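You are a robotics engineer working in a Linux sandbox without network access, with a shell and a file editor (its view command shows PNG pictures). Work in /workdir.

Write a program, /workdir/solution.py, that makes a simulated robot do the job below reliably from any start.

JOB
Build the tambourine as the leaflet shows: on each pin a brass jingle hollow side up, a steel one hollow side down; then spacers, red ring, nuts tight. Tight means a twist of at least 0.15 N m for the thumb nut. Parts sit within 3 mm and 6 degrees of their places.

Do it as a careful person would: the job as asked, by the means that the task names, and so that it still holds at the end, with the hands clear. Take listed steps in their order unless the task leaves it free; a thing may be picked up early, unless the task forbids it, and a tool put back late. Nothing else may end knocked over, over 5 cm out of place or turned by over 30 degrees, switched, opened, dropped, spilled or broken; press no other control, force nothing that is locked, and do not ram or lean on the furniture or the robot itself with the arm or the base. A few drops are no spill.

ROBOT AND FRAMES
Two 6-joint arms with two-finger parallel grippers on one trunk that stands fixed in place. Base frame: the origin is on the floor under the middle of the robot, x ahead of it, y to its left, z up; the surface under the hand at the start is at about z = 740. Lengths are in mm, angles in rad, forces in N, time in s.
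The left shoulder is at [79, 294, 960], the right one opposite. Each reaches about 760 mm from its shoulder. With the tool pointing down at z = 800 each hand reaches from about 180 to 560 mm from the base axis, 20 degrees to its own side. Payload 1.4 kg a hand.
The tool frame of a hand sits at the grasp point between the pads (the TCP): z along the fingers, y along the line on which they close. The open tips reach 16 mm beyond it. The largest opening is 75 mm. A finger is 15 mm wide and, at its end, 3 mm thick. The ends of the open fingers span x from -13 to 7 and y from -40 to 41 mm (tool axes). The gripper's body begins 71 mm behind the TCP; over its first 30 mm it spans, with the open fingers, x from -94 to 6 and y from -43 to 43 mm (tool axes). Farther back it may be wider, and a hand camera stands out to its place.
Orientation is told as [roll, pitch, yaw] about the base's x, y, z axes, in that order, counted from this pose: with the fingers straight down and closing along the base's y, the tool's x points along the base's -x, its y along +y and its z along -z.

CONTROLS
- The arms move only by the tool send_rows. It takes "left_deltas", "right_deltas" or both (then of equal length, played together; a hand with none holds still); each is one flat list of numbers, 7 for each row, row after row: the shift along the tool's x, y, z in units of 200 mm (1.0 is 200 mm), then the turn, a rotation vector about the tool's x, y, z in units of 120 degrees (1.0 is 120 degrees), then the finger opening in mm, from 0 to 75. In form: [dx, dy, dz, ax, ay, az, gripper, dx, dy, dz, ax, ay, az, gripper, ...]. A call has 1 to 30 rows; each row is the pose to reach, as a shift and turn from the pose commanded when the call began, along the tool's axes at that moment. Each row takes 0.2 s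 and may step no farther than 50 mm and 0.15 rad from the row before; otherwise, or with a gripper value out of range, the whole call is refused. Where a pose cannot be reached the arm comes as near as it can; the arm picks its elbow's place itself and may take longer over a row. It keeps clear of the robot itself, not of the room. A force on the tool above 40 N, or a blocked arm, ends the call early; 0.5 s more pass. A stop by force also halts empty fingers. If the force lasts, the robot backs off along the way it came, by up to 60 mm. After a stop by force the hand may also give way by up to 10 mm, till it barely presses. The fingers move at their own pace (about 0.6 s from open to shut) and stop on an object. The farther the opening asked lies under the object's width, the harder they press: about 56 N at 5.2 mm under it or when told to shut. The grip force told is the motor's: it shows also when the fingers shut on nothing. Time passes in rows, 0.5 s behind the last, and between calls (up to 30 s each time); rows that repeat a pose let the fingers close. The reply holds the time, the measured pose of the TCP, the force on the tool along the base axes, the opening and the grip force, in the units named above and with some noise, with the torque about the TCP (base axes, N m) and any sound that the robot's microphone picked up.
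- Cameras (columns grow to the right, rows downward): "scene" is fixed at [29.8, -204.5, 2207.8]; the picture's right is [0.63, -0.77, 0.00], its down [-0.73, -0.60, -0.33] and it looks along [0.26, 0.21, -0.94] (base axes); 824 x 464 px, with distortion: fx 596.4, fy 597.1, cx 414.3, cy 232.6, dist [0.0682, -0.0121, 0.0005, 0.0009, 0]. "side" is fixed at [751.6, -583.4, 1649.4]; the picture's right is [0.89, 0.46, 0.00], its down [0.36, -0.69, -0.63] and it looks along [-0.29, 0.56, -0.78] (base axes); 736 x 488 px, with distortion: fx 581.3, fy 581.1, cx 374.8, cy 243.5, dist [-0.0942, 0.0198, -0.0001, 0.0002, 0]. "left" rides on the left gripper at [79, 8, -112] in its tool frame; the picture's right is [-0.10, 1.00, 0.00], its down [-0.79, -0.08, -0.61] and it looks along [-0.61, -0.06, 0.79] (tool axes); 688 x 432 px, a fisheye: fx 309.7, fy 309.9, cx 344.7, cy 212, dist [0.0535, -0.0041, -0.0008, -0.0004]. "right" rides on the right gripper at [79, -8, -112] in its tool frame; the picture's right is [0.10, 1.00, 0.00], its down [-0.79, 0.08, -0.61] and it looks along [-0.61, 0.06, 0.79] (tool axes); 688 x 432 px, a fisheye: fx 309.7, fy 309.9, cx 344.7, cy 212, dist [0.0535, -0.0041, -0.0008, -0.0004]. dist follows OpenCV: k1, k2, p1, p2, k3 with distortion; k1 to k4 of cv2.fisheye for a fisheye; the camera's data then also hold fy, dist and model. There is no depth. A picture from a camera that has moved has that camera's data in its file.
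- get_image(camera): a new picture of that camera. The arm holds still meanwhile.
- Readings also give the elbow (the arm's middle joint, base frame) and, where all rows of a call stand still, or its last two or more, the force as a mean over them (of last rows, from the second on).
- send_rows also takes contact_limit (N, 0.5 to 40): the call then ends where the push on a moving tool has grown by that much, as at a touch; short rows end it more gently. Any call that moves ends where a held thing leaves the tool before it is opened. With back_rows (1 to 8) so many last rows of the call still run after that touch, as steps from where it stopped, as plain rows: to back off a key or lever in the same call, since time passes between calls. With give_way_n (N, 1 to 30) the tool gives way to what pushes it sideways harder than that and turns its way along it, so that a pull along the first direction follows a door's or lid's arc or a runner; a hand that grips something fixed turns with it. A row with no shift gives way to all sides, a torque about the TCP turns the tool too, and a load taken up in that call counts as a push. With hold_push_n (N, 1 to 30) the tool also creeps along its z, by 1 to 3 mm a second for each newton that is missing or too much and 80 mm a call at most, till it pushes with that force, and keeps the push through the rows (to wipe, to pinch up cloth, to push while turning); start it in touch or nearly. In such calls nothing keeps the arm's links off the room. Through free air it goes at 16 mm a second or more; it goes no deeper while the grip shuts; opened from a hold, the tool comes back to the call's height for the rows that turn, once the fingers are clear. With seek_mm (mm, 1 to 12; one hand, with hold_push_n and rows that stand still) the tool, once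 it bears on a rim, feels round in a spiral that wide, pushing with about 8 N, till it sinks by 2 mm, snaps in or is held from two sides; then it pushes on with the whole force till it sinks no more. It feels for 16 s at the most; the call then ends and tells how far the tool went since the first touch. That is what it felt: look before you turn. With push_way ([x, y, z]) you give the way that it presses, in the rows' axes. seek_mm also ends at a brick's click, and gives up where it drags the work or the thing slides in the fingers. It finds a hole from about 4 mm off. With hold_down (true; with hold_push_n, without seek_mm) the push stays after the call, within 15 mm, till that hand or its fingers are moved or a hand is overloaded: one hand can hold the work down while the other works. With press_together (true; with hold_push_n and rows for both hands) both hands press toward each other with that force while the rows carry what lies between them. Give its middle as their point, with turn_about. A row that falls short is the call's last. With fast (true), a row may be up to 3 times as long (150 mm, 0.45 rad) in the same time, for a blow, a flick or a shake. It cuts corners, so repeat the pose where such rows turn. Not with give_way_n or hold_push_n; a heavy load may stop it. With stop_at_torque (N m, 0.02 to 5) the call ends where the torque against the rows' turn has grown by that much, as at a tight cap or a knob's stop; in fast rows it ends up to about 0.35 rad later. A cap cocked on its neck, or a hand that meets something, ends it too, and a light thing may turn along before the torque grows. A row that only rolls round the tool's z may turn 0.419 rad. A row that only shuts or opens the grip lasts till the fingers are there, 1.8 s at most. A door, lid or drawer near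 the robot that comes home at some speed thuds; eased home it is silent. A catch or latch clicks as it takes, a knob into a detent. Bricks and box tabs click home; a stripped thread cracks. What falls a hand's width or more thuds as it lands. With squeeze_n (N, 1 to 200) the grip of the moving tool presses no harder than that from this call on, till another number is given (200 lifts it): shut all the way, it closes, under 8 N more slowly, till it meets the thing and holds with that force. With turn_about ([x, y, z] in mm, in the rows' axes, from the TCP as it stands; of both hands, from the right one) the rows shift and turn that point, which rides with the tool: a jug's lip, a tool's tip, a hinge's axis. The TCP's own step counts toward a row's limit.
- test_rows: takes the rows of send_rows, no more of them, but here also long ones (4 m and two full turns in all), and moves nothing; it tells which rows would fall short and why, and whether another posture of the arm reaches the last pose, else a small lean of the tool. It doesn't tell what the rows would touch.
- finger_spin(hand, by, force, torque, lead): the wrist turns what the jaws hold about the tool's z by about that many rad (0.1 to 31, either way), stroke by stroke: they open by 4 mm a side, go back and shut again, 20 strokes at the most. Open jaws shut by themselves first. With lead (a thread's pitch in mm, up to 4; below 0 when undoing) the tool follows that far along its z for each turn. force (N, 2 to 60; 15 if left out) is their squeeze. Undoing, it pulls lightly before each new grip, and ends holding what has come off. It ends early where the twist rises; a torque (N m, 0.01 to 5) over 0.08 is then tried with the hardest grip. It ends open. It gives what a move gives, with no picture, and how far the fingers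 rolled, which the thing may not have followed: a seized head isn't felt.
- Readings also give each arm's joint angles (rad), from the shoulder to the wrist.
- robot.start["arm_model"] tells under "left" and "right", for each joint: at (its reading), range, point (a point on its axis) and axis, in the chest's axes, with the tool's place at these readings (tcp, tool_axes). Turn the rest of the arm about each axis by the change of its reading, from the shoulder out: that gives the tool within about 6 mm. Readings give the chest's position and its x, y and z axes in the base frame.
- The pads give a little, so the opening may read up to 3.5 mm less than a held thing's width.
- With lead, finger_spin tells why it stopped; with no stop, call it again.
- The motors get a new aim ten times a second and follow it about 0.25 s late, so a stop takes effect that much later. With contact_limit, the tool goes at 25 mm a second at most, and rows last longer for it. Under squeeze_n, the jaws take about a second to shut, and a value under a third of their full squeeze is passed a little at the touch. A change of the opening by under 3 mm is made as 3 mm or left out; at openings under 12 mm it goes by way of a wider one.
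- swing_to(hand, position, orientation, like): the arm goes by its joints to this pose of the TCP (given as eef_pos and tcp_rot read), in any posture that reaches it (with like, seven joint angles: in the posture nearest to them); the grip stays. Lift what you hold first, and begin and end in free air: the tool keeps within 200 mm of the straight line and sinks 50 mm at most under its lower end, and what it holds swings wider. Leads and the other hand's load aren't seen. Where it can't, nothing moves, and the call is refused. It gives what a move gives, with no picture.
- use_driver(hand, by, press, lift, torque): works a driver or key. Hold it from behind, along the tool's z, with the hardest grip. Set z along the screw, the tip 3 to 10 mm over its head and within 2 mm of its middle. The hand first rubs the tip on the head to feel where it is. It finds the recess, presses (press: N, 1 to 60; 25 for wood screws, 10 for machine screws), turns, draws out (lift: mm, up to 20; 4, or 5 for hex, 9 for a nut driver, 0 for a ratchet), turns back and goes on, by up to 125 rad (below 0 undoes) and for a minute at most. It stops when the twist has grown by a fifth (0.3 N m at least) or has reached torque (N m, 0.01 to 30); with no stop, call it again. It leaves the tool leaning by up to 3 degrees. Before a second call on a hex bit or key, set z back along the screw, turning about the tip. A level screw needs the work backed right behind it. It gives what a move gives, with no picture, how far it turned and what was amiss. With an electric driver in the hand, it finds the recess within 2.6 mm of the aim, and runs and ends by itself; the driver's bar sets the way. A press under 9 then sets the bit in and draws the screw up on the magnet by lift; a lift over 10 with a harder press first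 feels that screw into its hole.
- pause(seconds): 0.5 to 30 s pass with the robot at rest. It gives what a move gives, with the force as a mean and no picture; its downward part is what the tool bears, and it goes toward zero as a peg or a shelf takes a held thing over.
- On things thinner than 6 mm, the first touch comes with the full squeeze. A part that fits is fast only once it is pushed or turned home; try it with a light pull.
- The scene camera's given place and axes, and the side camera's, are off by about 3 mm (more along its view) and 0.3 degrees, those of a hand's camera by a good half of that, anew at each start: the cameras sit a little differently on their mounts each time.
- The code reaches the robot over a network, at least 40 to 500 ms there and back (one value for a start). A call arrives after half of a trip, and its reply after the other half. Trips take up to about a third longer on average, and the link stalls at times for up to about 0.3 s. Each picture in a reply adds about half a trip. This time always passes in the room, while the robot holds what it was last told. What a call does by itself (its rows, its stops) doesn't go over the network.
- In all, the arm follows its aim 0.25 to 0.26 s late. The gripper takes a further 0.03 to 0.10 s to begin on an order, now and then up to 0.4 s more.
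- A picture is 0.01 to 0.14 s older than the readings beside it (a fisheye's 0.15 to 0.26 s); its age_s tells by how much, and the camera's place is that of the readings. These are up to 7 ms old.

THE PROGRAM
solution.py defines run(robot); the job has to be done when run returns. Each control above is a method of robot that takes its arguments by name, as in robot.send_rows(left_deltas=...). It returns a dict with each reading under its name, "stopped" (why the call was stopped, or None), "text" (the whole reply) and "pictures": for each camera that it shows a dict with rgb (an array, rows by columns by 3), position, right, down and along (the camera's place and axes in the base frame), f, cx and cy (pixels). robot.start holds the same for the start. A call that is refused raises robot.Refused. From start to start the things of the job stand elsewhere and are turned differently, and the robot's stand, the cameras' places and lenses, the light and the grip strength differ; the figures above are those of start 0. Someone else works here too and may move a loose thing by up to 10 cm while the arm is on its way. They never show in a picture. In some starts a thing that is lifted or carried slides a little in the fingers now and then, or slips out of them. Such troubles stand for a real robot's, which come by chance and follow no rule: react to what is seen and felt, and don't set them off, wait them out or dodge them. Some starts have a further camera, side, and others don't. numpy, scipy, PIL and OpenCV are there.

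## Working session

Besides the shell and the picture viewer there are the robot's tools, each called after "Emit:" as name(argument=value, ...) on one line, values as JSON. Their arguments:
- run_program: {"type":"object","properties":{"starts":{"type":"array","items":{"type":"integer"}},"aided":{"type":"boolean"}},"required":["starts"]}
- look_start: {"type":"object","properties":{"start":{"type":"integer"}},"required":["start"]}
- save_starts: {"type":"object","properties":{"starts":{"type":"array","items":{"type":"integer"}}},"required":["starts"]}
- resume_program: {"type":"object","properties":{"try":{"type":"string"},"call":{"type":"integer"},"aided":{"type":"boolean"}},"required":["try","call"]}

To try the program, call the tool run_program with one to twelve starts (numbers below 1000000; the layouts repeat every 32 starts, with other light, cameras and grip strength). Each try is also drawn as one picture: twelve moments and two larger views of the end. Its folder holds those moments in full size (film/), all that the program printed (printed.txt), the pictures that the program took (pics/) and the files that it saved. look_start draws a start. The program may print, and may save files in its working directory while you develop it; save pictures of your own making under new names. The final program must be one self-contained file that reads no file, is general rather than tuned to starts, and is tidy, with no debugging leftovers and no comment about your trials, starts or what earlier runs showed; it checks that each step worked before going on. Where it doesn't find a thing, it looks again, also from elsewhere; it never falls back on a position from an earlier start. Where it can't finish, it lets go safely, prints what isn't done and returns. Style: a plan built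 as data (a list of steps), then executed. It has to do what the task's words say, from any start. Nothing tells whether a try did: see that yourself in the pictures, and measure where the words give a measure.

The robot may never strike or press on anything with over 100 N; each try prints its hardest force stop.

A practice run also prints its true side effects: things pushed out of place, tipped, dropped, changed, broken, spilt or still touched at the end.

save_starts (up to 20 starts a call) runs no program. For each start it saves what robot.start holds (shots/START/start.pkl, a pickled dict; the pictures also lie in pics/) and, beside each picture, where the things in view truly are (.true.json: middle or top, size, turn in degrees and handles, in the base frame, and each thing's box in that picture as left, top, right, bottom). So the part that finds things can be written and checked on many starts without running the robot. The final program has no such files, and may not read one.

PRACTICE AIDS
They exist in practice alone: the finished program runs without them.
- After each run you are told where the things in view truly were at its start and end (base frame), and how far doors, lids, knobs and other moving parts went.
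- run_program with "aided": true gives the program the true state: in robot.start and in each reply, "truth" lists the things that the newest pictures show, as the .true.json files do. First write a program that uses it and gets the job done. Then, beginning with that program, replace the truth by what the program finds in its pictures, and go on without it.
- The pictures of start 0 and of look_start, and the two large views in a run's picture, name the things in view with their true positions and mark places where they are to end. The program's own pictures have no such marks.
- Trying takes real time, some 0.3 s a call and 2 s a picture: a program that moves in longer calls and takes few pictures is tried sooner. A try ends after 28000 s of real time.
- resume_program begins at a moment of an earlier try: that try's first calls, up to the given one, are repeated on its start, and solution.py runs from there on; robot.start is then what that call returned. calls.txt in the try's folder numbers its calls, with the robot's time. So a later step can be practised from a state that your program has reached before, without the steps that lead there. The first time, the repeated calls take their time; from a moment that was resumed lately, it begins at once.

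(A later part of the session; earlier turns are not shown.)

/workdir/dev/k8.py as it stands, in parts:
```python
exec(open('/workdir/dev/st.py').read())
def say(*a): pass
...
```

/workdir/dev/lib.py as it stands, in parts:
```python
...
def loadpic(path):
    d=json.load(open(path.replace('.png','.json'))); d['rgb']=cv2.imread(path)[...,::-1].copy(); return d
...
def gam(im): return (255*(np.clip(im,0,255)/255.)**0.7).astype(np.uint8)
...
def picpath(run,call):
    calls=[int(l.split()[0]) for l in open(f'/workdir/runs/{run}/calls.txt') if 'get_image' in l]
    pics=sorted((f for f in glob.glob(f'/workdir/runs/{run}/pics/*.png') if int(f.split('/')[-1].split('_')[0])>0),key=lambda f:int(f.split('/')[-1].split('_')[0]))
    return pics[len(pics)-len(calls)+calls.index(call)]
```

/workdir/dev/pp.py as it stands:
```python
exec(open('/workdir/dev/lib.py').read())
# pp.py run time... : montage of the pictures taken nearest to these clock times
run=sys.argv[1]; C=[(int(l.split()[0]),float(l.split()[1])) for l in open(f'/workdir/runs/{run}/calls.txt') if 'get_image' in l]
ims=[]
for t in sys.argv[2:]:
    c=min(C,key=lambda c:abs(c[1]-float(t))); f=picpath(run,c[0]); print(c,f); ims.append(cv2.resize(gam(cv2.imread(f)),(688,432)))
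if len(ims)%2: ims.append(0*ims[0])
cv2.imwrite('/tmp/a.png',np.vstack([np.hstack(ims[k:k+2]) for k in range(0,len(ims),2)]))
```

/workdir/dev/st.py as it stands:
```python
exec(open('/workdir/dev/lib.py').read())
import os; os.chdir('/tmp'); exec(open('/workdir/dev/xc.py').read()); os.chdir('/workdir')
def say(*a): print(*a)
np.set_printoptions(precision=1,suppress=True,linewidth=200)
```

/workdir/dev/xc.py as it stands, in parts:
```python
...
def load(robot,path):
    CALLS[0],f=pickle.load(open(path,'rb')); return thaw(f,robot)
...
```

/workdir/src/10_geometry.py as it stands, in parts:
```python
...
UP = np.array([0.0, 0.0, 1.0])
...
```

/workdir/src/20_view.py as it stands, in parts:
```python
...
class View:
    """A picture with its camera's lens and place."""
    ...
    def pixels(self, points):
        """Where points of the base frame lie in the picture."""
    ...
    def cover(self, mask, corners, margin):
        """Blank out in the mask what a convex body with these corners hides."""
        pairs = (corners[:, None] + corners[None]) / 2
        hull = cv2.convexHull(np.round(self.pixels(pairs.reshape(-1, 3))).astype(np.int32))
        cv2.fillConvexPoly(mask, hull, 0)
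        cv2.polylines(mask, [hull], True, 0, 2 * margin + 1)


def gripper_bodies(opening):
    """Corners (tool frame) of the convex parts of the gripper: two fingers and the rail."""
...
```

Emit:
run_program(starts=[0,2,3,5,7,9,10,13,14,19], aided=true)

```text
start 0: the program ran to its end; ended at 118 s after 58 calls; force stops 0; side effects: none; picture: runs/032_start0/film.png
truly, at the start (base frame, mm): pin ring middle [399.0, 110.0, 763.0], turned -120.0 degrees; top ring middle [689.0, 389.0, 745.0], turned -73.0 degrees; brass jingle middle [337.0, -103.0, 761.0], turned -88.0 degrees; steel jingle middle [493.0, -99.0, 761.0], turned -88.0 degrees; brass jingle middle [339.0, -181.0, 761.0], turned -88.0 degrees; steel jingle middle [495.0, -177.0, 761.0], turned -88.0 degrees; brass jingle middle [341.0, -259.0, 761.0], turned -88.0 degrees; steel jingle middle [497.0, -255.0, 761.0], turned -88.0 degrees; brass jingle middle [415.0, -101.0, 761.0], turned -88.0 degrees; steel jingle middle [571.0, -97.0, 761.0], turned -88.0 degrees; brass jingle middle [417.0, -179.0, 761.0], turned -88.0 degrees; steel jingle middle [573.0, -175.0, 761.0], turned -88.0 degrees; brass jingle middle [419.0, -257.0, 761.0], turned -88.0 degrees; steel jingle middle [575.0, -253.0, 761.0], turned -88.0 degrees; spacer middle [245.0, 353.0, 748.0], turned -161.0 degrees; spacer middle [564.0, 167.0, 748.0], turned -102.0 degrees
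truly, at the end (base frame, mm): pin ring middle [382.0, 96.0, 763.0], turned -114.0 degrees; top ring middle [689.0, 389.0, 745.0], turned -73.0 degrees; brass jingle middle [337.0, -103.0, 761.0], turned -88.0 degrees; steel jingle middle [493.0, -99.0, 761.0], turned -88.0 degrees; brass jingle middle [339.0, -181.0, 761.0], turned -88.0 degrees; steel jingle middle [495.0, -177.0, 761.0], turned -88.0 degrees; brass jingle middle [341.0, -259.0, 761.0], turned -88.0 degrees; steel jingle middle [497.0, -255.0, 761.0], turned -88.0 degrees; brass jingle middle [415.0, -101.0, 761.0], turned -88.0 degrees; steel jingle middle [571.0, -97.0, 761.0], turned -88.0 degrees; brass jingle middle [417.0, -179.0, 761.0], turned -88.0 degrees; steel jingle middle [573.0, -175.0, 761.0], turned -88.0 degrees; brass jingle middle [419.0, -257.0, 761.0], turned -88.0 degrees; steel jingle middle [575.0, -253.0, 761.0], turned -88.0 degrees; spacer middle [245.0, 353.0, 748.0], turned -161.0 degrees; spacer middle [564.0, 167.0, 748.0], turned -102.0 degrees
move the pin ring within reach of both hands: the left hand stopped: stopped in row 4 (left hand): the held thing left the tool; the commanded pose is now the measured one
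move the pin ring within reach of both hands: the left hand stopped: stopped in row 6 (left hand): the held thing left the tool; the commanded pose is now the measured one
move the pin ring within reach of both hands: the pin ring is not where it was
move the pin ring within reach of both hands: the pin ring is not where it was
move the pin ring within reach of both hands: the pin ring is not where it was

start 2: the program ran to its end; ended at 557 s after 238 calls; force stops 0; side effects: none; picture: runs/032_start2/film.png
truly, at the start (base frame, mm): pin ring middle [494.0, 112.0, 763.0], turned -9.0 degrees; top ring middle [581.0, 373.0, 745.0], turned -96.0 degrees; brass jingle middle [369.0, -65.0, 761.0], turned -102.0 degrees; steel jingle middle [521.0, -98.0, 761.0], turned -102.0 degrees; brass jingle middle [352.0, -141.0, 761.0], turned -102.0 degrees; steel jingle middle [504.0, -174.0, 761.0], turned -102.0 degrees; brass jingle middle [335.0, -217.0, 761.0], turned -102.0 degrees; steel jingle middle [488.0, -250.0, 761.0], turned -102.0 degrees; brass jingle middle [445.0, -81.0, 761.0], turned -102.0 degrees; steel jingle middle [597.0, -115.0, 761.0], turned -102.0 degrees; brass jingle middle [428.0, -158.0, 761.0], turned -102.0 degrees; steel jingle middle [581.0, -191.0, 761.0], turned -102.0 degrees; brass jingle middle [412.0, -234.0, 761.0], turned -102.0 degrees; steel jingle middle [564.0, -267.0, 761.0], turned -102.0 degrees; spacer middle [640.0, 123.0, 748.0], turned 95.0 degrees; spacer middle [302.0, 196.0, 748.0], turned -15.0 degrees
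truly, at the end (base frame, mm): pin ring middle [393.0, 87.0, 763.0], turned 42.0 degrees; top ring middle [647.0, 424.0, 745.0], turned -95.0 degrees; brass jingle middle [369.0, -65.0, 761.0], turned -102.0 degrees; steel jingle middle [507.0, -106.0, 761.0], turned -99.0 degrees; brass jingle middle [372.0, -107.0, 753.0], turned -105.0 degrees; steel jingle middle [504.0, -174.0, 761.0], turned -102.0 degrees; brass jingle middle [321.0, -14.0, 743.0], turned -111.0 degrees; steel jingle middle [480.0, -189.0, 759.0], turned -110.0 degrees; brass jingle middle [445.0, -81.0, 761.0], turned -102.0 degrees; steel jingle middle [597.0, -115.0, 761.0], turned -102.0 degrees; brass jingle middle [428.0, -158.0, 761.0], turned -102.0 degrees; steel jingle middle [583.0, -78.0, 754.0], turned -87.0 degrees; brass jingle middle [412.0, -234.0, 761.0], turned -102.0 degrees; steel jingle middle [564.0, -267.0, 761.0], turned -102.0 degrees; spacer middle [640.0, 123.0, 748.0], turned 95.0 degrees; spacer middle [369.0, 40.0, 747.0], turned -133.0 degrees

start 3: the program ran to its end; ended at 724 s after 266 calls; force stops 0; side effects: none; picture: runs/032_start3/film.png
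truly, at the start (base frame, mm): pin ring middle [638.0, 25.0, 763.0], turned -167.0 degrees; top ring middle [557.0, 334.0, 745.0], turned -94.0 degrees; brass jingle middle [397.0, -148.0, 761.0], turned -92.0 degrees; steel jingle middle [553.0, -153.0, 761.0], turned -92.0 degrees; brass jingle middle [394.0, -226.0, 761.0], turned -92.0 degrees; steel jingle middle [550.0, -231.0, 761.0], turned -92.0 degrees; brass jingle middle [392.0, -304.0, 761.0], turned -92.0 degrees; steel jingle middle [548.0, -309.0, 761.0], turned -92.0 degrees; brass jingle middle [475.0, -151.0, 761.0], turned -92.0 degrees; steel jingle middle [631.0, -155.0, 761.0], turned -92.0 degrees; brass jingle middle [472.0, -229.0, 761.0], turned -92.0 degrees; steel jingle middle [628.0, -233.0, 761.0], turned -92.0 degrees; brass jingle middle [470.0, -307.0, 761.0], turned -92.0 degrees; steel jingle middle [626.0, -311.0, 761.0], turned -92.0 degrees; spacer middle [480.0, 162.0, 748.0], turned -149.0 degrees; spacer middle [483.0, -57.0, 748.0], turned -69.0 degrees
truly, at the end (base frame, mm): pin ring middle [336.0, 45.0, 763.0], turned 161.0 degrees; top ring middle [557.0, 334.0, 745.0], turned -94.0 degrees; brass jingle middle [219.0, 90.0, 743.0], turned -7.0 degrees; steel jingle middle [548.0, -154.0, 766.0], turned -92.0 degrees; brass jingle middle [426.0, -203.0, 753.0], turned -91.0 degrees; steel jingle middle [503.0, -192.0, 751.0], turned -120.0 degrees; brass jingle middle [389.0, -28.0, 755.0], turned -127.0 degrees; steel jingle middle [494.0, -1.0, 743.0], turned -87.0 degrees; brass jingle middle [474.0, -150.0, 761.0], turned -92.0 degrees; steel jingle middle [630.0, -155.0, 761.0], turned -92.0 degrees; brass jingle middle [472.0, -228.0, 761.0], turned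 -92.0 degrees; steel jingle middle [627.0, -233.0, 761.0], turned -92.0 degrees; brass jingle middle [469.0, -306.0, 761.0], turned -92.0 degrees; steel jingle middle [625.0, -311.0, 761.0], turned -92.0 degrees; spacer middle [458.0, 148.0, 748.0], turned -158.0 degrees; spacer middle [325.0, -70.0, 747.0], turned -32.0 degrees

start 5: the program ran to its end; ended at 659 s after 250 calls; force stops 0; side effects: none; picture: runs/032_start5/film.png
truly, at the start (base frame, mm): pin ring middle [586.0, -29.0, 763.0], turned -89.0 degrees; top ring middle [578.0, 245.0, 745.0], turned -95.0 degrees; brass jingle middle [386.0, -254.0, 761.0], turned -76.0 degrees; steel jingle middle [537.0, -215.0, 761.0], turned -76.0 degrees; brass jingle middle [406.0, -329.0, 761.0], turned -76.0 degrees; steel jingle middle [557.0, -290.0, 761.0], turned -76.0 degrees; brass jingle middle [425.0, -405.0, 761.0], turned -76.0 degrees; steel jingle middle [576.0, -366.0, 761.0], turned -76.0 degrees; brass jingle middle [462.0, -234.0, 761.0], turned -76.0 degrees; steel jingle middle [613.0, -195.0, 761.0], turned -76.0 degrees; brass jingle middle [481.0, -310.0, 761.0], turned -76.0 degrees; steel jingle middle [632.0, -271.0, 761.0], turned -76.0 degrees; brass jingle middle [501.0, -385.0, 761.0], turned -76.0 degrees; steel jingle middle [652.0, -346.0, 761.0], turned -76.0 degrees; spacer middle [431.0, 304.0, 748.0], turned -47.0 degrees; spacer middle [270.0, 252.0, 748.0], turned 117.0 degrees
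truly, at the end (base frame, mm): pin ring middle [330.0, 46.0, 763.0], turned -97.0 degrees; top ring middle [578.0, 245.0, 745.0], turned -95.0 degrees; brass jingle middle [414.0, -220.0, 751.0], turned -78.0 degrees; steel jingle middle [534.0, -216.0, 765.0], turned -76.0 degrees; brass jingle middle [430.0, -264.0, 751.0], turned -59.0 degrees; steel jingle middle [551.0, -291.0, 765.0], turned -76.0 degrees; brass jingle middle [426.0, -405.0, 761.0], turned -76.0 degrees; steel jingle middle [577.0, -366.0, 761.0], turned -76.0 degrees; brass jingle middle [438.0, -216.0, 758.0], turned -12.0 degrees; steel jingle middle [614.0, -196.0, 761.0], turned -76.0 degrees; brass jingle middle [482.0, -310.0, 761.0], turned -76.0 degrees; steel jingle middle [633.0, -271.0, 761.0], turned -76.0 degrees; brass jingle middle [502.0, -386.0, 761.0], turned -76.0 degrees; steel jingle middle [653.0, -347.0, 761.0], turned -76.0 degrees; spacer middle [425.0, 302.0, 748.0], turned -36.0 degrees; spacer middle [282.0, 221.0, 748.0], turned 92.0 degrees

start 7: the program ran to its end; ended at 562 s after 244 calls; force stops 0; side effects: none; picture: runs/032_start7/film.png
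truly, at the start (base frame, mm): pin ring middle [514.0, 117.0, 763.0], turned 152.0 degrees; top ring middle [669.0, 435.0, 745.0], turned 101.0 degrees; brass jingle middle [400.0, -180.0, 761.0], turned -82.0 degrees; steel jingle middle [555.0, -159.0, 761.0], turned -82.0 degrees; brass jingle middle [411.0, -257.0, 761.0], turned -82.0 degrees; steel jingle middle [565.0, -236.0, 761.0], turned -82.0 degrees; brass jingle middle [421.0, -334.0, 761.0], turned -82.0 degrees; steel jingle middle [576.0, -313.0, 761.0], turned -82.0 degrees; brass jingle middle [477.0, -169.0, 761.0], turned -82.0 degrees; steel jingle middle [632.0, -148.0, 761.0], turned -82.0 degrees; brass jingle middle [488.0, -247.0, 761.0], turned -82.0 degrees; steel jingle middle [643.0, -226.0, 761.0], turned -82.0 degrees; brass jingle middle [498.0, -324.0, 761.0], turned -82.0 degrees; steel jingle middle [653.0, -303.0, 761.0], turned -82.0 degrees; spacer middle [612.0, -49.0, 748.0], turned 174.0 degrees; spacer middle [438.0, 450.0, 748.0], turned 155.0 degrees
truly, at the end (base frame, mm): pin ring middle [347.0, 29.0, 763.0], turned 159.0 degrees; top ring middle [669.0, 435.0, 745.0], turned 101.0 degrees; brass jingle middle [396.0, -114.0, 743.0], turned 101.0 degrees; steel jingle middle [553.0, -159.0, 761.0], turned -82.0 degrees; brass jingle middle [367.0, 78.0, 743.0], turned -121.0 degrees; steel jingle middle [558.0, -212.0, 757.0], turned -95.0 degrees; brass jingle middle [441.0, -279.0, 753.0], turned -73.0 degrees; steel jingle middle [573.0, -311.0, 766.0], turned -84.0 degrees; brass jingle middle [476.0, -169.0, 761.0], turned -82.0 degrees; steel jingle middle [630.0, -148.0, 761.0], turned -82.0 degrees; brass jingle middle [487.0, -246.0, 761.0], turned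 -82.0 degrees; steel jingle middle [641.0, -225.0, 761.0], turned -82.0 degrees; brass jingle middle [497.0, -324.0, 761.0], turned -82.0 degrees; steel jingle middle [651.0, -303.0, 761.0], turned -82.0 degrees; spacer middle [612.0, -49.0, 748.0], turned 174.0 degrees; spacer middle [434.0, 449.0, 748.0], turned 155.0 degrees

start 9: the program ran to its end; ended at 685 s after 266 calls; force stops 0; side effects: none; picture: runs/032_start9/film.png
truly, at the start (base frame, mm): pin ring middle [501.0, 57.0, 763.0], turned 70.0 degrees; top ring middle [530.0, 453.0, 745.0], turned 58.0 degrees; brass jingle middle [357.0, -144.0, 761.0], turned -92.0 degrees; steel jingle middle [513.0, -149.0, 761.0], turned -92.0 degrees; brass jingle middle [354.0, -222.0, 761.0], turned -92.0 degrees; steel jingle middle [510.0, -227.0, 761.0], turned -92.0 degrees; brass jingle middle [352.0, -300.0, 761.0], turned -92.0 degrees; steel jingle middle [508.0, -305.0, 761.0], turned -92.0 degrees; brass jingle middle [435.0, -147.0, 761.0], turned -92.0 degrees; steel jingle middle [591.0, -152.0, 761.0], turned -92.0 degrees; brass jingle middle [432.0, -225.0, 761.0], turned -92.0 degrees; steel jingle middle [588.0, -230.0, 761.0], turned -92.0 degrees; brass jingle middle [430.0, -302.0, 761.0], turned -92.0 degrees; steel jingle middle [586.0, -308.0, 761.0], turned -92.0 degrees; spacer middle [603.0, 275.0, 748.0], turned -51.0 degrees; spacer middle [332.0, 138.0, 748.0], turned 15.0 degrees
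truly, at the end (base frame, mm): pin ring middle [345.0, 45.0, 763.0], turned 44.0 degrees; top ring middle [530.0, 453.0, 745.0], turned 58.0 degrees; brass jingle middle [393.0, -126.0, 752.0], turned -96.0 degrees; steel jingle middle [424.0, 151.0, 743.0], turned 31.0 degrees; brass jingle middle [390.0, -216.0, 754.0], turned -86.0 degrees; steel jingle middle [508.0, -228.0, 766.0], turned -94.0 degrees; brass jingle middle [404.0, -22.0, 755.0], turned -130.0 degrees; steel jingle middle [476.0, -226.0, 759.0], turned -78.0 degrees; brass jingle middle [435.0, -147.0, 761.0], turned -92.0 degrees; steel jingle middle [591.0, -152.0, 761.0], turned -92.0 degrees; brass jingle middle [432.0, -225.0, 761.0], turned -92.0 degrees; steel jingle middle [588.0, -229.0, 761.0], turned -92.0 degrees; brass jingle middle [430.0, -302.0, 761.0], turned -92.0 degrees; steel jingle middle [586.0, -307.0, 761.0], turned -92.0 degrees; spacer middle [603.0, 275.0, 748.0], turned -51.0 degrees; spacer middle [356.0, 176.0, 748.0], turned 2.0 degrees

start 10: the program ran to its end; ended at 623 s after 270 calls; force stops 0; side effects: none; picture: runs/032_start10/film.png
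truly, at the start (base frame, mm): pin ring middle [548.0, 149.0, 763.0], turned -94.0 degrees; top ring middle [676.0, 505.0, 745.0], turned -156.0 degrees; brass jingle middle [378.0, -28.0, 761.0], turned -102.0 degrees; steel jingle middle [530.0, -60.0, 761.0], turned -102.0 degrees; brass jingle middle [362.0, -104.0, 761.0], turned -102.0 degrees; steel jingle middle [514.0, -136.0, 761.0], turned -102.0 degrees; brass jingle middle [346.0, -181.0, 761.0], turned -102.0 degrees; steel jingle middle [498.0, -213.0, 761.0], turned -102.0 degrees; brass jingle middle [454.0, -44.0, 761.0], turned -102.0 degrees; steel jingle middle [607.0, -76.0, 761.0], turned -102.0 degrees; brass jingle middle [438.0, -120.0, 761.0], turned -102.0 degrees; steel jingle middle [591.0, -152.0, 761.0], turned -102.0 degrees; brass jingle middle [422.0, -197.0, 761.0], turned -102.0 degrees; steel jingle middle [575.0, -228.0, 761.0], turned -102.0 degrees; spacer middle [474.0, 498.0, 748.0], turned 12.0 degrees; spacer middle [497.0, 325.0, 748.0], turned -171.0 degrees
truly, at the end (base frame, mm): pin ring middle [340.0, 115.0, 763.0], turned -77.0 degrees; top ring middle [676.0, 505.0, 745.0], turned -156.0 degrees; brass jingle middle [382.0, 105.0, 743.0], turned -176.0 degrees; steel jingle middle [487.0, -13.0, 749.0], turned -97.0 degrees; brass jingle middle [332.0, -9.0, 744.0], turned -72.0 degrees; steel jingle middle [228.0, 153.0, 749.0], turned 29.0 degrees; brass jingle middle [403.0, -86.0, 751.0], turned -37.0 degrees; steel jingle middle [391.0, 158.0, 752.0], turned -29.0 degrees; brass jingle middle [455.0, -44.0, 761.0], turned -103.0 degrees; steel jingle middle [608.0, -76.0, 761.0], turned -102.0 degrees; brass jingle middle [439.0, -120.0, 761.0],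 turned -102.0 degrees; steel jingle middle [592.0, -152.0, 761.0], turned -102.0 degrees; brass jingle middle [423.0, -196.0, 761.0], turned -102.0 degrees; steel jingle middle [576.0, -228.0, 761.0], turned -102.0 degrees; spacer middle [474.0, 498.0, 748.0], turned 12.0 degrees; spacer middle [479.0, 251.0, 748.0], turned 145.0 degrees

start 13: the program ran to its end; ended at 695 s after 257 calls; force stops 0; side effects: none; picture: runs/032_start13/film.png
truly, at the start (base frame, mm): pin ring middle [528.0, 131.0, 763.0], turned -171.0 degrees; top ring middle [649.0, 597.0, 745.0], turned 164.0 degrees; brass jingle middle [352.0, -30.0, 761.0], turned -92.0 degrees; steel jingle middle [508.0, -34.0, 761.0], turned -92.0 degrees; brass jingle middle [349.0, -108.0, 761.0], turned -92.0 degrees; steel jingle middle [505.0, -112.0, 761.0], turned -92.0 degrees; brass jingle middle [347.0, -186.0, 761.0], turned -92.0 degrees; steel jingle middle [503.0, -190.0, 761.0], turned -92.0 degrees; brass jingle middle [430.0, -32.0, 761.0], turned -92.0 degrees; steel jingle middle [585.0, -37.0, 761.0], turned -92.0 degrees; brass jingle middle [427.0, -110.0, 761.0], turned -92.0 degrees; steel jingle middle [583.0, -115.0, 761.0], turned -92.0 degrees; brass jingle middle [425.0, -188.0, 761.0], turned -92.0 degrees; steel jingle middle [581.0, -193.0, 761.0], turned -92.0 degrees; spacer middle [475.0, 316.0, 748.0], turned 19.0 degrees; spacer middle [523.0, 399.0, 748.0], turned 144.0 degrees
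truly, at the end (base frame, mm): pin ring middle [346.0, 132.0, 763.0], turned 164.0 degrees; top ring middle [649.0, 597.0, 745.0], turned 164.0 degrees; brass jingle middle [469.0, 58.0, 743.0], turned -129.0 degrees; steel jingle middle [358.0, 214.0, 766.0], turned -143.0 degrees; brass jingle middle [349.0, -107.0, 761.0], turned -92.0 degrees; steel jingle middle [505.0, -112.0, 761.0], turned -92.0 degrees; brass jingle middle [365.0, -149.0, 752.0], turned -66.0 degrees; steel jingle middle [507.0, -139.0, 759.0], turned -78.0 degrees; brass jingle middle [420.0, 28.0, 743.0], turned -119.0 degrees; steel jingle middle [585.0, -37.0, 761.0], turned -92.0 degrees; brass jingle middle [427.0, -110.0, 761.0], turned -92.0 degrees; steel jingle middle [583.0, -115.0, 761.0], turned -92.0 degrees; brass jingle middle [425.0, -188.0, 761.0], turned -92.0 degrees; steel jingle middle [581.0, -193.0, 761.0], turned -92.0 degrees; spacer middle [560.0, 252.0, 748.0], turned 2.0 degrees; spacer middle [568.0, 303.0, 748.0], turned -39.0 degrees

start 14: the program ran to its end; ended at 620 s after 263 calls; force stops 0; side effects: none; picture: runs/032_start14/film.png
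truly, at the start (base frame, mm): pin ring middle [515.0, 80.0, 763.0], turned -91.0 degrees; top ring middle [639.0, 376.0, 745.0], turned 159.0 degrees; brass jingle middle [395.0, -74.0, 761.0], turned -99.0 degrees; steel jingle middle [549.0, -98.0, 761.0], turned -99.0 degrees; brass jingle middle [383.0, -151.0, 761.0], turned -99.0 degrees; steel jingle middle [537.0, -175.0, 761.0], turned -99.0 degrees; brass jingle middle [371.0, -229.0, 761.0], turned -99.0 degrees; steel jingle middle [525.0, -252.0, 761.0], turned -99.0 degrees; brass jingle middle [472.0, -86.0, 761.0], turned -99.0 degrees; steel jingle middle [626.0, -110.0, 761.0], turned -99.0 degrees; brass jingle middle [460.0, -163.0, 761.0], turned -99.0 degrees; steel jingle middle [614.0, -187.0, 761.0], turned -99.0 degrees; brass jingle middle [448.0, -240.0, 761.0], turned -99.0 degrees; steel jingle middle [602.0, -264.0, 761.0], turned -99.0 degrees; spacer middle [640.0, 209.0, 748.0], turned 25.0 degrees; spacer middle [499.0, 218.0, 748.0], turned -28.0 degrees
truly, at the end (base frame, mm): pin ring middle [338.0, 83.0, 763.0], turned -82.0 degrees; top ring middle [639.0, 376.0, 745.0], turned 159.0 degrees; brass jingle middle [358.0, 49.0, 743.0], turned -179.0 degrees; steel jingle middle [549.0, -98.0, 761.0], turned -99.0 degrees; brass jingle middle [389.0, -110.0, 754.0], turned -112.0 degrees; steel jingle middle [507.0, -114.0, 757.0], turned -85.0 degrees; brass jingle middle [461.0, -29.0, 743.0], turned -98.0 degrees; steel jingle middle [503.0, -201.0, 751.0], turned -84.0 degrees; brass jingle middle [472.0, -86.0, 761.0], turned -99.0 degrees; steel jingle middle [626.0, -110.0, 761.0], turned -99.0 degrees; brass jingle middle [460.0, -163.0, 761.0], turned -99.0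 degrees; steel jingle middle [614.0, -187.0, 761.0], turned -99.0 degrees; brass jingle middle [448.0, -241.0, 761.0], turned -99.0 degrees; steel jingle middle [602.0, -264.0, 761.0], turned -99.0 degrees; spacer middle [640.0, 209.0, 748.0], turned 25.0 degrees; spacer middle [510.0, 137.0, 748.0], turned -66.0 degrees

start 19: the program ran to its end; ended at 638 s after 259 calls; force stops 0; side effects: none; picture: runs/032_start19/film.png
truly, at the start (base frame, mm): pin ring middle [503.0, 117.0, 763.0], turned 4.0 degrees; top ring middle [706.0, 409.0, 745.0], turned 74.0 degrees; brass jingle middle [425.0, -96.0, 761.0], turned -88.0 degrees; steel jingle middle [581.0, -91.0, 761.0], turned -88.0 degrees; brass jingle middle [427.0, -173.0, 761.0], turned -88.0 degrees; steel jingle middle [583.0, -169.0, 761.0], turned -88.0 degrees; brass jingle middle [430.0, -251.0, 761.0], turned -88.0 degrees; steel jingle middle [586.0, -247.0, 761.0], turned -88.0 degrees; brass jingle middle [503.0, -93.0, 761.0], turned -88.0 degrees; steel jingle middle [659.0, -88.0, 761.0], turned -88.0 degrees; brass jingle middle [505.0, -171.0, 761.0], turned -88.0 degrees; steel jingle middle [661.0, -166.0, 761.0], turned -88.0 degrees; brass jingle middle [508.0, -249.0, 761.0], turned -88.0 degrees; steel jingle middle [664.0, -244.0, 761.0], turned -88.0 degrees; spacer middle [661.0, 22.0, 748.0], turned -147.0 degrees; spacer middle [343.0, 207.0, 748.0], turned -63.0 degrees
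truly, at the end (base frame, mm): pin ring middle [342.0, 40.0, 763.0], turned 38.0 degrees; top ring middle [706.0, 409.0, 745.0], turned 74.0 degrees; brass jingle middle [425.0, -95.0, 761.0], turned -88.0 degrees; steel jingle middle [283.0, 22.0, 755.0], turned -16.0 degrees; brass jingle middle [315.0, -4.0, 744.0], turned -21.0 degrees; steel jingle middle [396.0, 76.0, 751.0], turned -133.0 degrees; brass jingle middle [373.0, -6.0, 746.0], turned -142.0 degrees; steel jingle middle [285.0, 19.0, 750.0], turned 0.0 degrees; brass jingle middle [503.0, -93.0, 761.0], turned -88.0 degrees; steel jingle middle [659.0, -88.0, 761.0], turned -88.0 degrees; brass jingle middle [506.0, -171.0, 761.0], turned -88.0 degrees; steel jingle middle [661.0, -166.0, 761.0], turned -88.0 degrees; brass jingle middle [508.0, -248.0, 761.0], turned -88.0 degrees; steel jingle middle [664.0, -243.0, 761.0], turned -88.0 degrees; spacer middle [661.0, 22.0, 748.0], turned -147.0 degrees; spacer middle [340.0, 205.0, 747.0], turned -110.0 degrees
```

```bash
cd /workdir; grep -E "closed|ADRIFT|lift|STEP" runs/032_start0/log.txt | cut -c1-120; sed -n 22,40p runs/032_start0/calls.txt | tr '\n' ';'; echo; grep -h "left the tool" runs/032_start*/log.txt | grep ADRIFT | grep -v "None" | grep "stopped in row" | cut -c1-100; python - <<'E'
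import pickle,glob
for f in sorted(glob.glob('runs/032_start*/drops.pkl')):
    print(f[14:-10],end=' ')
    for d in pickle.load(open(f,'rb')):
        t=d['t']
        if 'jingle' in d['kind']: print(d['kind'][0]+('%d/%d'%(t['centre'][2]-740,t['tilt']) if t else '-')+('' if d['found'] else '?'),end=' ')
        else: print(d['kind'][:2]+('' if d['found'] else '?'),end=' ')
    print()
E
grep -h TROUBLE runs/032_start*/log.txt | cut -d' ' -f3- | cut -c1-70 | sort | uniq -c
```

```text
0 STEP find the pin ring 0 call 0
34 STEP move the pin ring within reach of both hands 0 call 14
42   lift pin ring 0.85 160 [-0.2 -1.1 -1.1] lean 0.0
48   closed 21.2
50 ADRIFT left stopped in row 4 (left hand): the held thing left the tool; the commanded pose is now the measured one "r
50 STEP move the pin ring within reach of both hands 1 call 22
65   lift pin ring 0.83 149 [-8.7 -1.2 -1.2] lean 0.0
70   closed 21.2
74 ADRIFT left stopped in row 6 (left hand): the held thing left the tool; the commanded pose is now the measured one "i
74 STEP move the pin ring within reach of both hands 2 call 34
88   lift pin ring 0.05 10 [-7.1 -5.4  5.1] lean 0.0
88 STEP move the pin ring within reach of both hands 3 call 42
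103   lift pin ring 0.06 12 [-7.1 -5.5  3.7] lean 0.0
103 STEP move the pin ring within reach of both hands 4 call 50
118   lift pin ring 0.06 11 [-6.2 -4.7  3.1] lean 0.0
22 50.4 s send_rows;23 51.1 s swing_to;24 54.9 s send_rows;25 55.0 s get_image;26 56.5 s get_image;27 61.5 s send_rows;28 61.6 s get_image;29 64.8 s send_rows;30 64.9 s get_image;31 68.6 s send_rows;32 70.4 s send_rows;33 71.8 s send_rows;34 74.2 s send_rows;35 74.9 s swing_to;36 78.8 s send_rows;37 78.8 s get_image;38 80.1 s get_image;39 85.1 s send_rows;40 85.2 s get_image;
50 ADRIFT left stopped in row 4 (left hand): the held thing left the tool; the commanded pose is now
74 ADRIFT left stopped in row 6 (left hand): the held thing left the tool; the commanded pose is now
234 ADRIFT right stopped in row 3 (right hand): the held thing left the tool; the commanded pose is 
477 ADRIFT left the held thing left the tool "ight_elbow: [29.0, -272.8, 1216.9]\nleft joints allow 
10 b11/0? s12/24 b4/12? s9/17 b3/180 s9/16 sp nu? sp nu 
13 b12/14? s26/32? b3/180 s19/22 b3/0 sp nu sp nu 
14 b3/180 s26/16 b3/0 s17/15 b14/17 s11/0 sp nu sp nu 
19 b5/14 s11/23? b6/16? s11/23 b6/17 s-? sp nu sp nu 
2 b5/16? s19/21? b13/14 s14/30 s21/29 sp nu 
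3 b15/0? s3/0 b13/15 s11/0 b3/0 s26/16 sp nu sp nu 
5 b13/15 s26/16 b16/22? s25/18 sp nu sp nu 
7 b3/0 b3/180 s26/15 b13/15 s17/18 sp nu sp nu 
9 b15/0? s19/21? b14/17 s26/15 b12/14 s3/180 sp nu? sp nu 
      2 the fingers do not come to rest round the brass jingle
      1 the fingers do not come to rest round the nut
      1 the fingers do not come to rest round the steel jingle
      1 the left hand stopped: stopped in row 4 (left hand): the held thing le
      1 the left hand stopped: stopped in row 6 (left hand): the held thing le
      3 the pin ring is not where it was
      1 the right hand stopped: stopped in row 3 (right hand): the held thing 
      1 the spacer is not where it was seen
      1 the steel jingle does not show between the fingers
```

```bash
cd /workdir && awk '$1>=40 && $1<=76' runs/032_start0/log.txt | cut -c1-130 | grep -v overview; grep -h -B6 "do not come to rest" runs/032_start*/log.txt | cut -c1-110 | grep -v "approach" | tail -20; grep -h "around" runs/032_start*/log.txt | python -c "
import sys,re,numpy as np
E=np.array([[float(x) for x in re.findall(r'\[([^\]]*)\]',l)[1].split()] for l in sys.stdin]);print(len(E),np.percentile(np.abs(E),[50,75,90,97],axis=0).round(1).tolist())"; grep -h "closed" runs/032_start*/log.txt | wc -l;  for f in runs/0[123]*/log.txt; do grep -A3 "lift pin" $f | grep -E "approach" | tail -1 | sed "s|^|$f |" | awk '{printf "%s %s %s %s; ", substr($1,6,11),$(NF-2),$(NF-1),$NF}'; done; python dev/pp.py 032_start0 42 65 78.8 88
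```

```text
42   lift pin ring 0.85 160 [-0.2 -1.1 -1.1] lean 0.0
46   approach left [ 3.1 -2.6 -0.1 -1.1 -1.3 -0.5] [-0.3 -1.6  0.9]
48   closed 21.2
50 ADRIFT left stopped in row 4 (left hand): the held thing left the tool; the commanded pose is now the measured one "right_elbow
50 TROUBLE the left hand stopped: stopped in row 4 (left hand): the held thing left the tool; the commanded pose is now the measur
50 STEP move the pin ring within reach of both hands 1 call 22
62 home [344.  48. 740.] 8.06225774829855
65   lift pin ring 0.83 149 [-8.7 -1.2 -1.2] lean 0.0
69   approach left [ 1.6  2.3 -2.2 -2.9  2.4  0.8] [ 0.6 -0.9 -0.6]
70   closed 21.2
74 ADRIFT left stopped in row 6 (left hand): the held thing left the tool; the commanded pose is now the measured one "ight_elbow:
74 TROUBLE the left hand stopped: stopped in row 6 (left hand): the held thing left the tool; the commanded pose is now the measur
74 STEP move the pin ring within reach of both hands 2 call 34
479   around 0.99 119 [ 0.8  0.9 -0.2] [5.1 0.3 5.9]
485   around 0.99 119 [ 0.1 -1.4  0.4] [-4.9  1.2 -6.1]
490   around 0.99 119 [2.5 1.1 1.6] [ 2.8 -1.1  3.6]
490 TROUBLE the fingers do not come to rest round the steel jingle
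--
367   around 0.86 101 [-0.2  0.6 -0.1] [  0.2 -11.8  13.8]
371   around 1.0 118 [-0.  -0.  -0.7] [ 0.4 -4.6 13.8]
375   around 0.99 117 [0.1 0.2 0.2] [-0.1 -4.9 13. ]
375 TROUBLE the fingers do not come to rest round the brass jingle
--
546   around 0.86 70 [ 0.3 -1.2 -0.4] [ 0.4  6.2 -3.2]
551   around 0.86 79 [ 0.2 -1.1  0.7] [ 0.1  2.9 -3.5]
555   around 0.93 86 [-0.4  1.2  0. ] [-1.5  1.5 -3.6]
555 TROUBLE the fingers do not come to rest round the nut
--
441   around 0.52 61 [-6.6 -1.3  4.5] [13.   2.7  4.2]
446   around 0.47 55 [ 0.6 -0.3 -0.1] [-8.  -1.  11.2]
451   around 0.53 62 [ 0.8 -0.1 -0.3] [-7.4 -1.3 11.5]
451 TROUBLE the fingers do not come to rest round the brass jingle
167 [[1.0, 0.9, 1.3], [1.8, 1.8, 2.4], [3.2, 2.8, 4.6], [7.4, 6.4, 13.5]]
100
015_start0/ -4.8 -1. ]; 015_start1/ [-2.9 6.9 -0.2]; 016_start1/ [-0.4 4.6 -0.6]; 016_start29 2. 4.2 -0.7]; 017_start28 [-1.5 -5.5 1.4]; 017_start29 2.6 4.5 -1.4]; 018_start28 [-1.1 -4.9 0.5]; 018_start4/ [-9.3 6.8 -3.2]; 019_start28 [-1.3 -5.3 0.4]; 019_start4/ [-8.9 5.5 -2.5]; 020_start28 [-1.7 -4.7 0.2]; 020_start4/ [-10.9 6.3 -3.7]; 030_start10 [-7.2 8. -3.8]; 030_start10 [-6.6 5.8 -1.2]; 031_start10 [-7.4 9.1 -3.1]; 031_start10 [1.4 0.6 0.5]; 031_start10 [-1.1 -5. -0.3]; 031_start10 5.4 0.7 -0.1]; 031_start4/ [-10. 6.6 -3.5]; 031_start8/ [-0.1 1. -0.2]; 032_start0/ 0.6 -0.9 -0.6]; 032_start10 [-0.3 -6.7 0.1]; 032_start13 1.1 5.6 -1.7]; 032_start14 1. 0.5 -1.1]; 032_start19 [-1.1 0.8 -1.4]; 032_start2/ 0.8 -0.1 -1.3]; 032_start3/ [-0.8 0.8 -1.1]; 032_start5/ [-0. -0.4 -0.3]; 032_start7/ -0.3 0. ]; 032_start9/ [-0.4 5.3 -1.5]; (18, 42.1) /workdir/runs/032_start0/pics/024_left.png
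(30, 64.9) /workdir/runs/032_start0/pics/039_left.png
(37, 78.8) /workdir/runs/032_start0/pics/048_side.png
(42, 88.5) /workdir/runs/032_start0/pics/054_left.png
```

View /tmp/a.png

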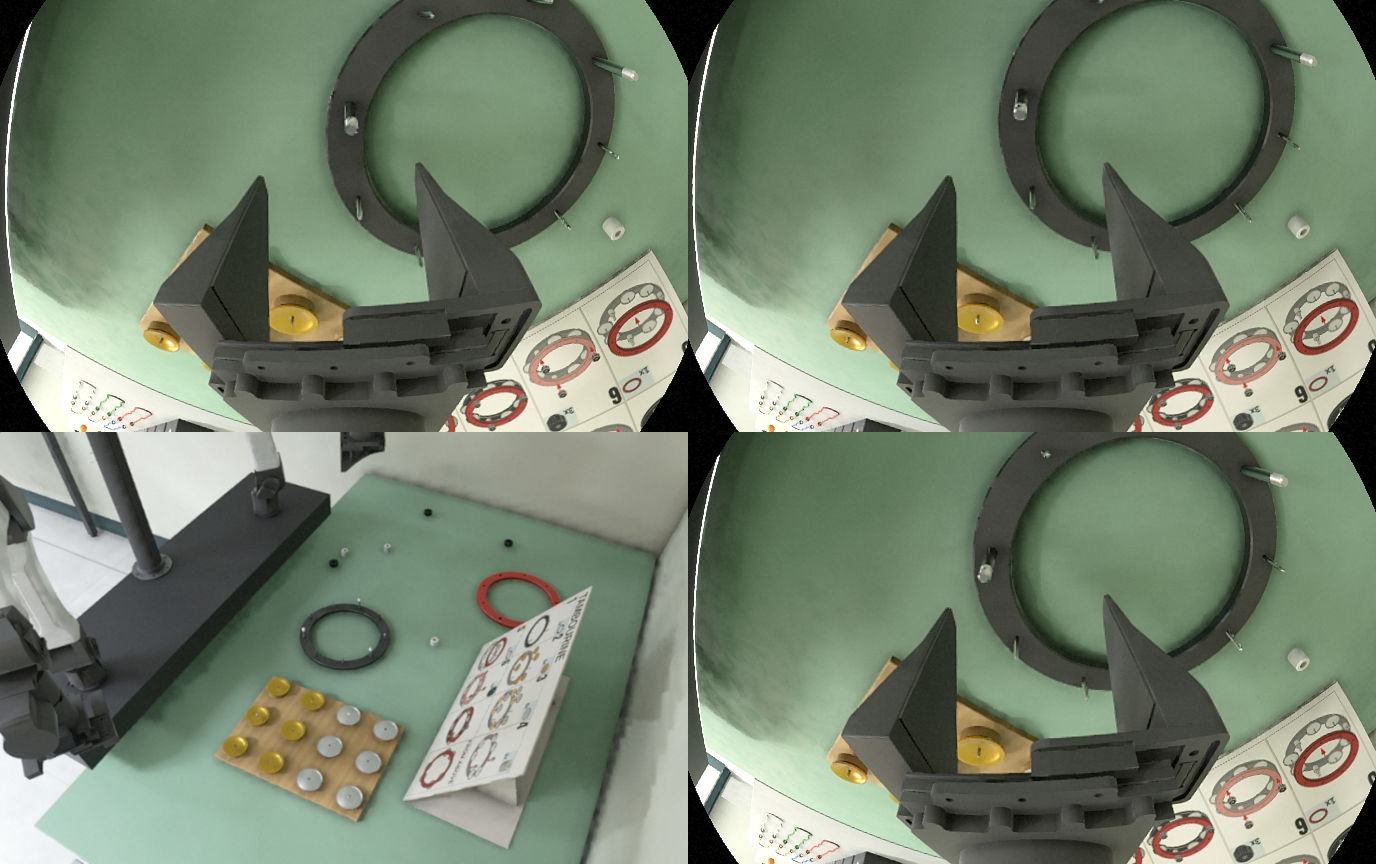

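```bash
cd /workdir && cat > dev/dr.py <<'E'
exec(open('/workdir/dev/st.py').read())
def dview(run,d):
    v=View(loadpic(picpath(run,d['call']))); v.p,v.R,v.tool=d['p'],d['R'],d['tool']; p,R=v.tool
    for b in gripper_bodies(d['opening']): v.cover(v.free,b@R.T+p,5)
    return v
def drops(kinds,pat='032'):
    for f in sorted(glob.glob(f'runs/{pat}_start*/drops.pkl')):
        for n,d in enumerate(pickle.load(open(f,'rb'))):
            if d['kind'] in kinds and d['views']: yield f.split('/')[1],n,d
def crop(v,P,half=40,sc=2,text='',draw=None):
    im=np.ascontiguousarray(cv2.resize(gam(v.image[...,::-1]),None,fx=sc,fy=sc,interpolation=cv2.INTER_CUBIC))
    if draw: draw(im,sc)
    c=np.clip(v.pixels(P),half,(688-half,432-half)).astype(int); im=im[(c[1]-half)*sc:(c[1]+half)*sc,(c[0]-half)*sc:(c[0]+half)*sc].copy()
    cv2.putText(im,text,(2,11),0,.4,(0,255,255)); return im
def mont(ims,n):
    while len(ims)%n: ims.append(0*ims[0])
    cv2.imwrite('/tmp/a.png',np.vstack([np.hstack(ims[k:k+n]) for k in range(0,len(ims),n)]))
E
cat > /tmp/t.py <<'E'
exec(open('/workdir/dev/dr.py').read())
ims=[]
for kind in('spacer','nut'):
  for run,n,d in drops([kind]):
    ims.append(crop(dview(run,d['views'][0]),d['place']+8*UP,45,2,f'{run[9:]}.{n}'))
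mont(ims,9)
E
python /tmp/t.py
```

```text
(no output)
```

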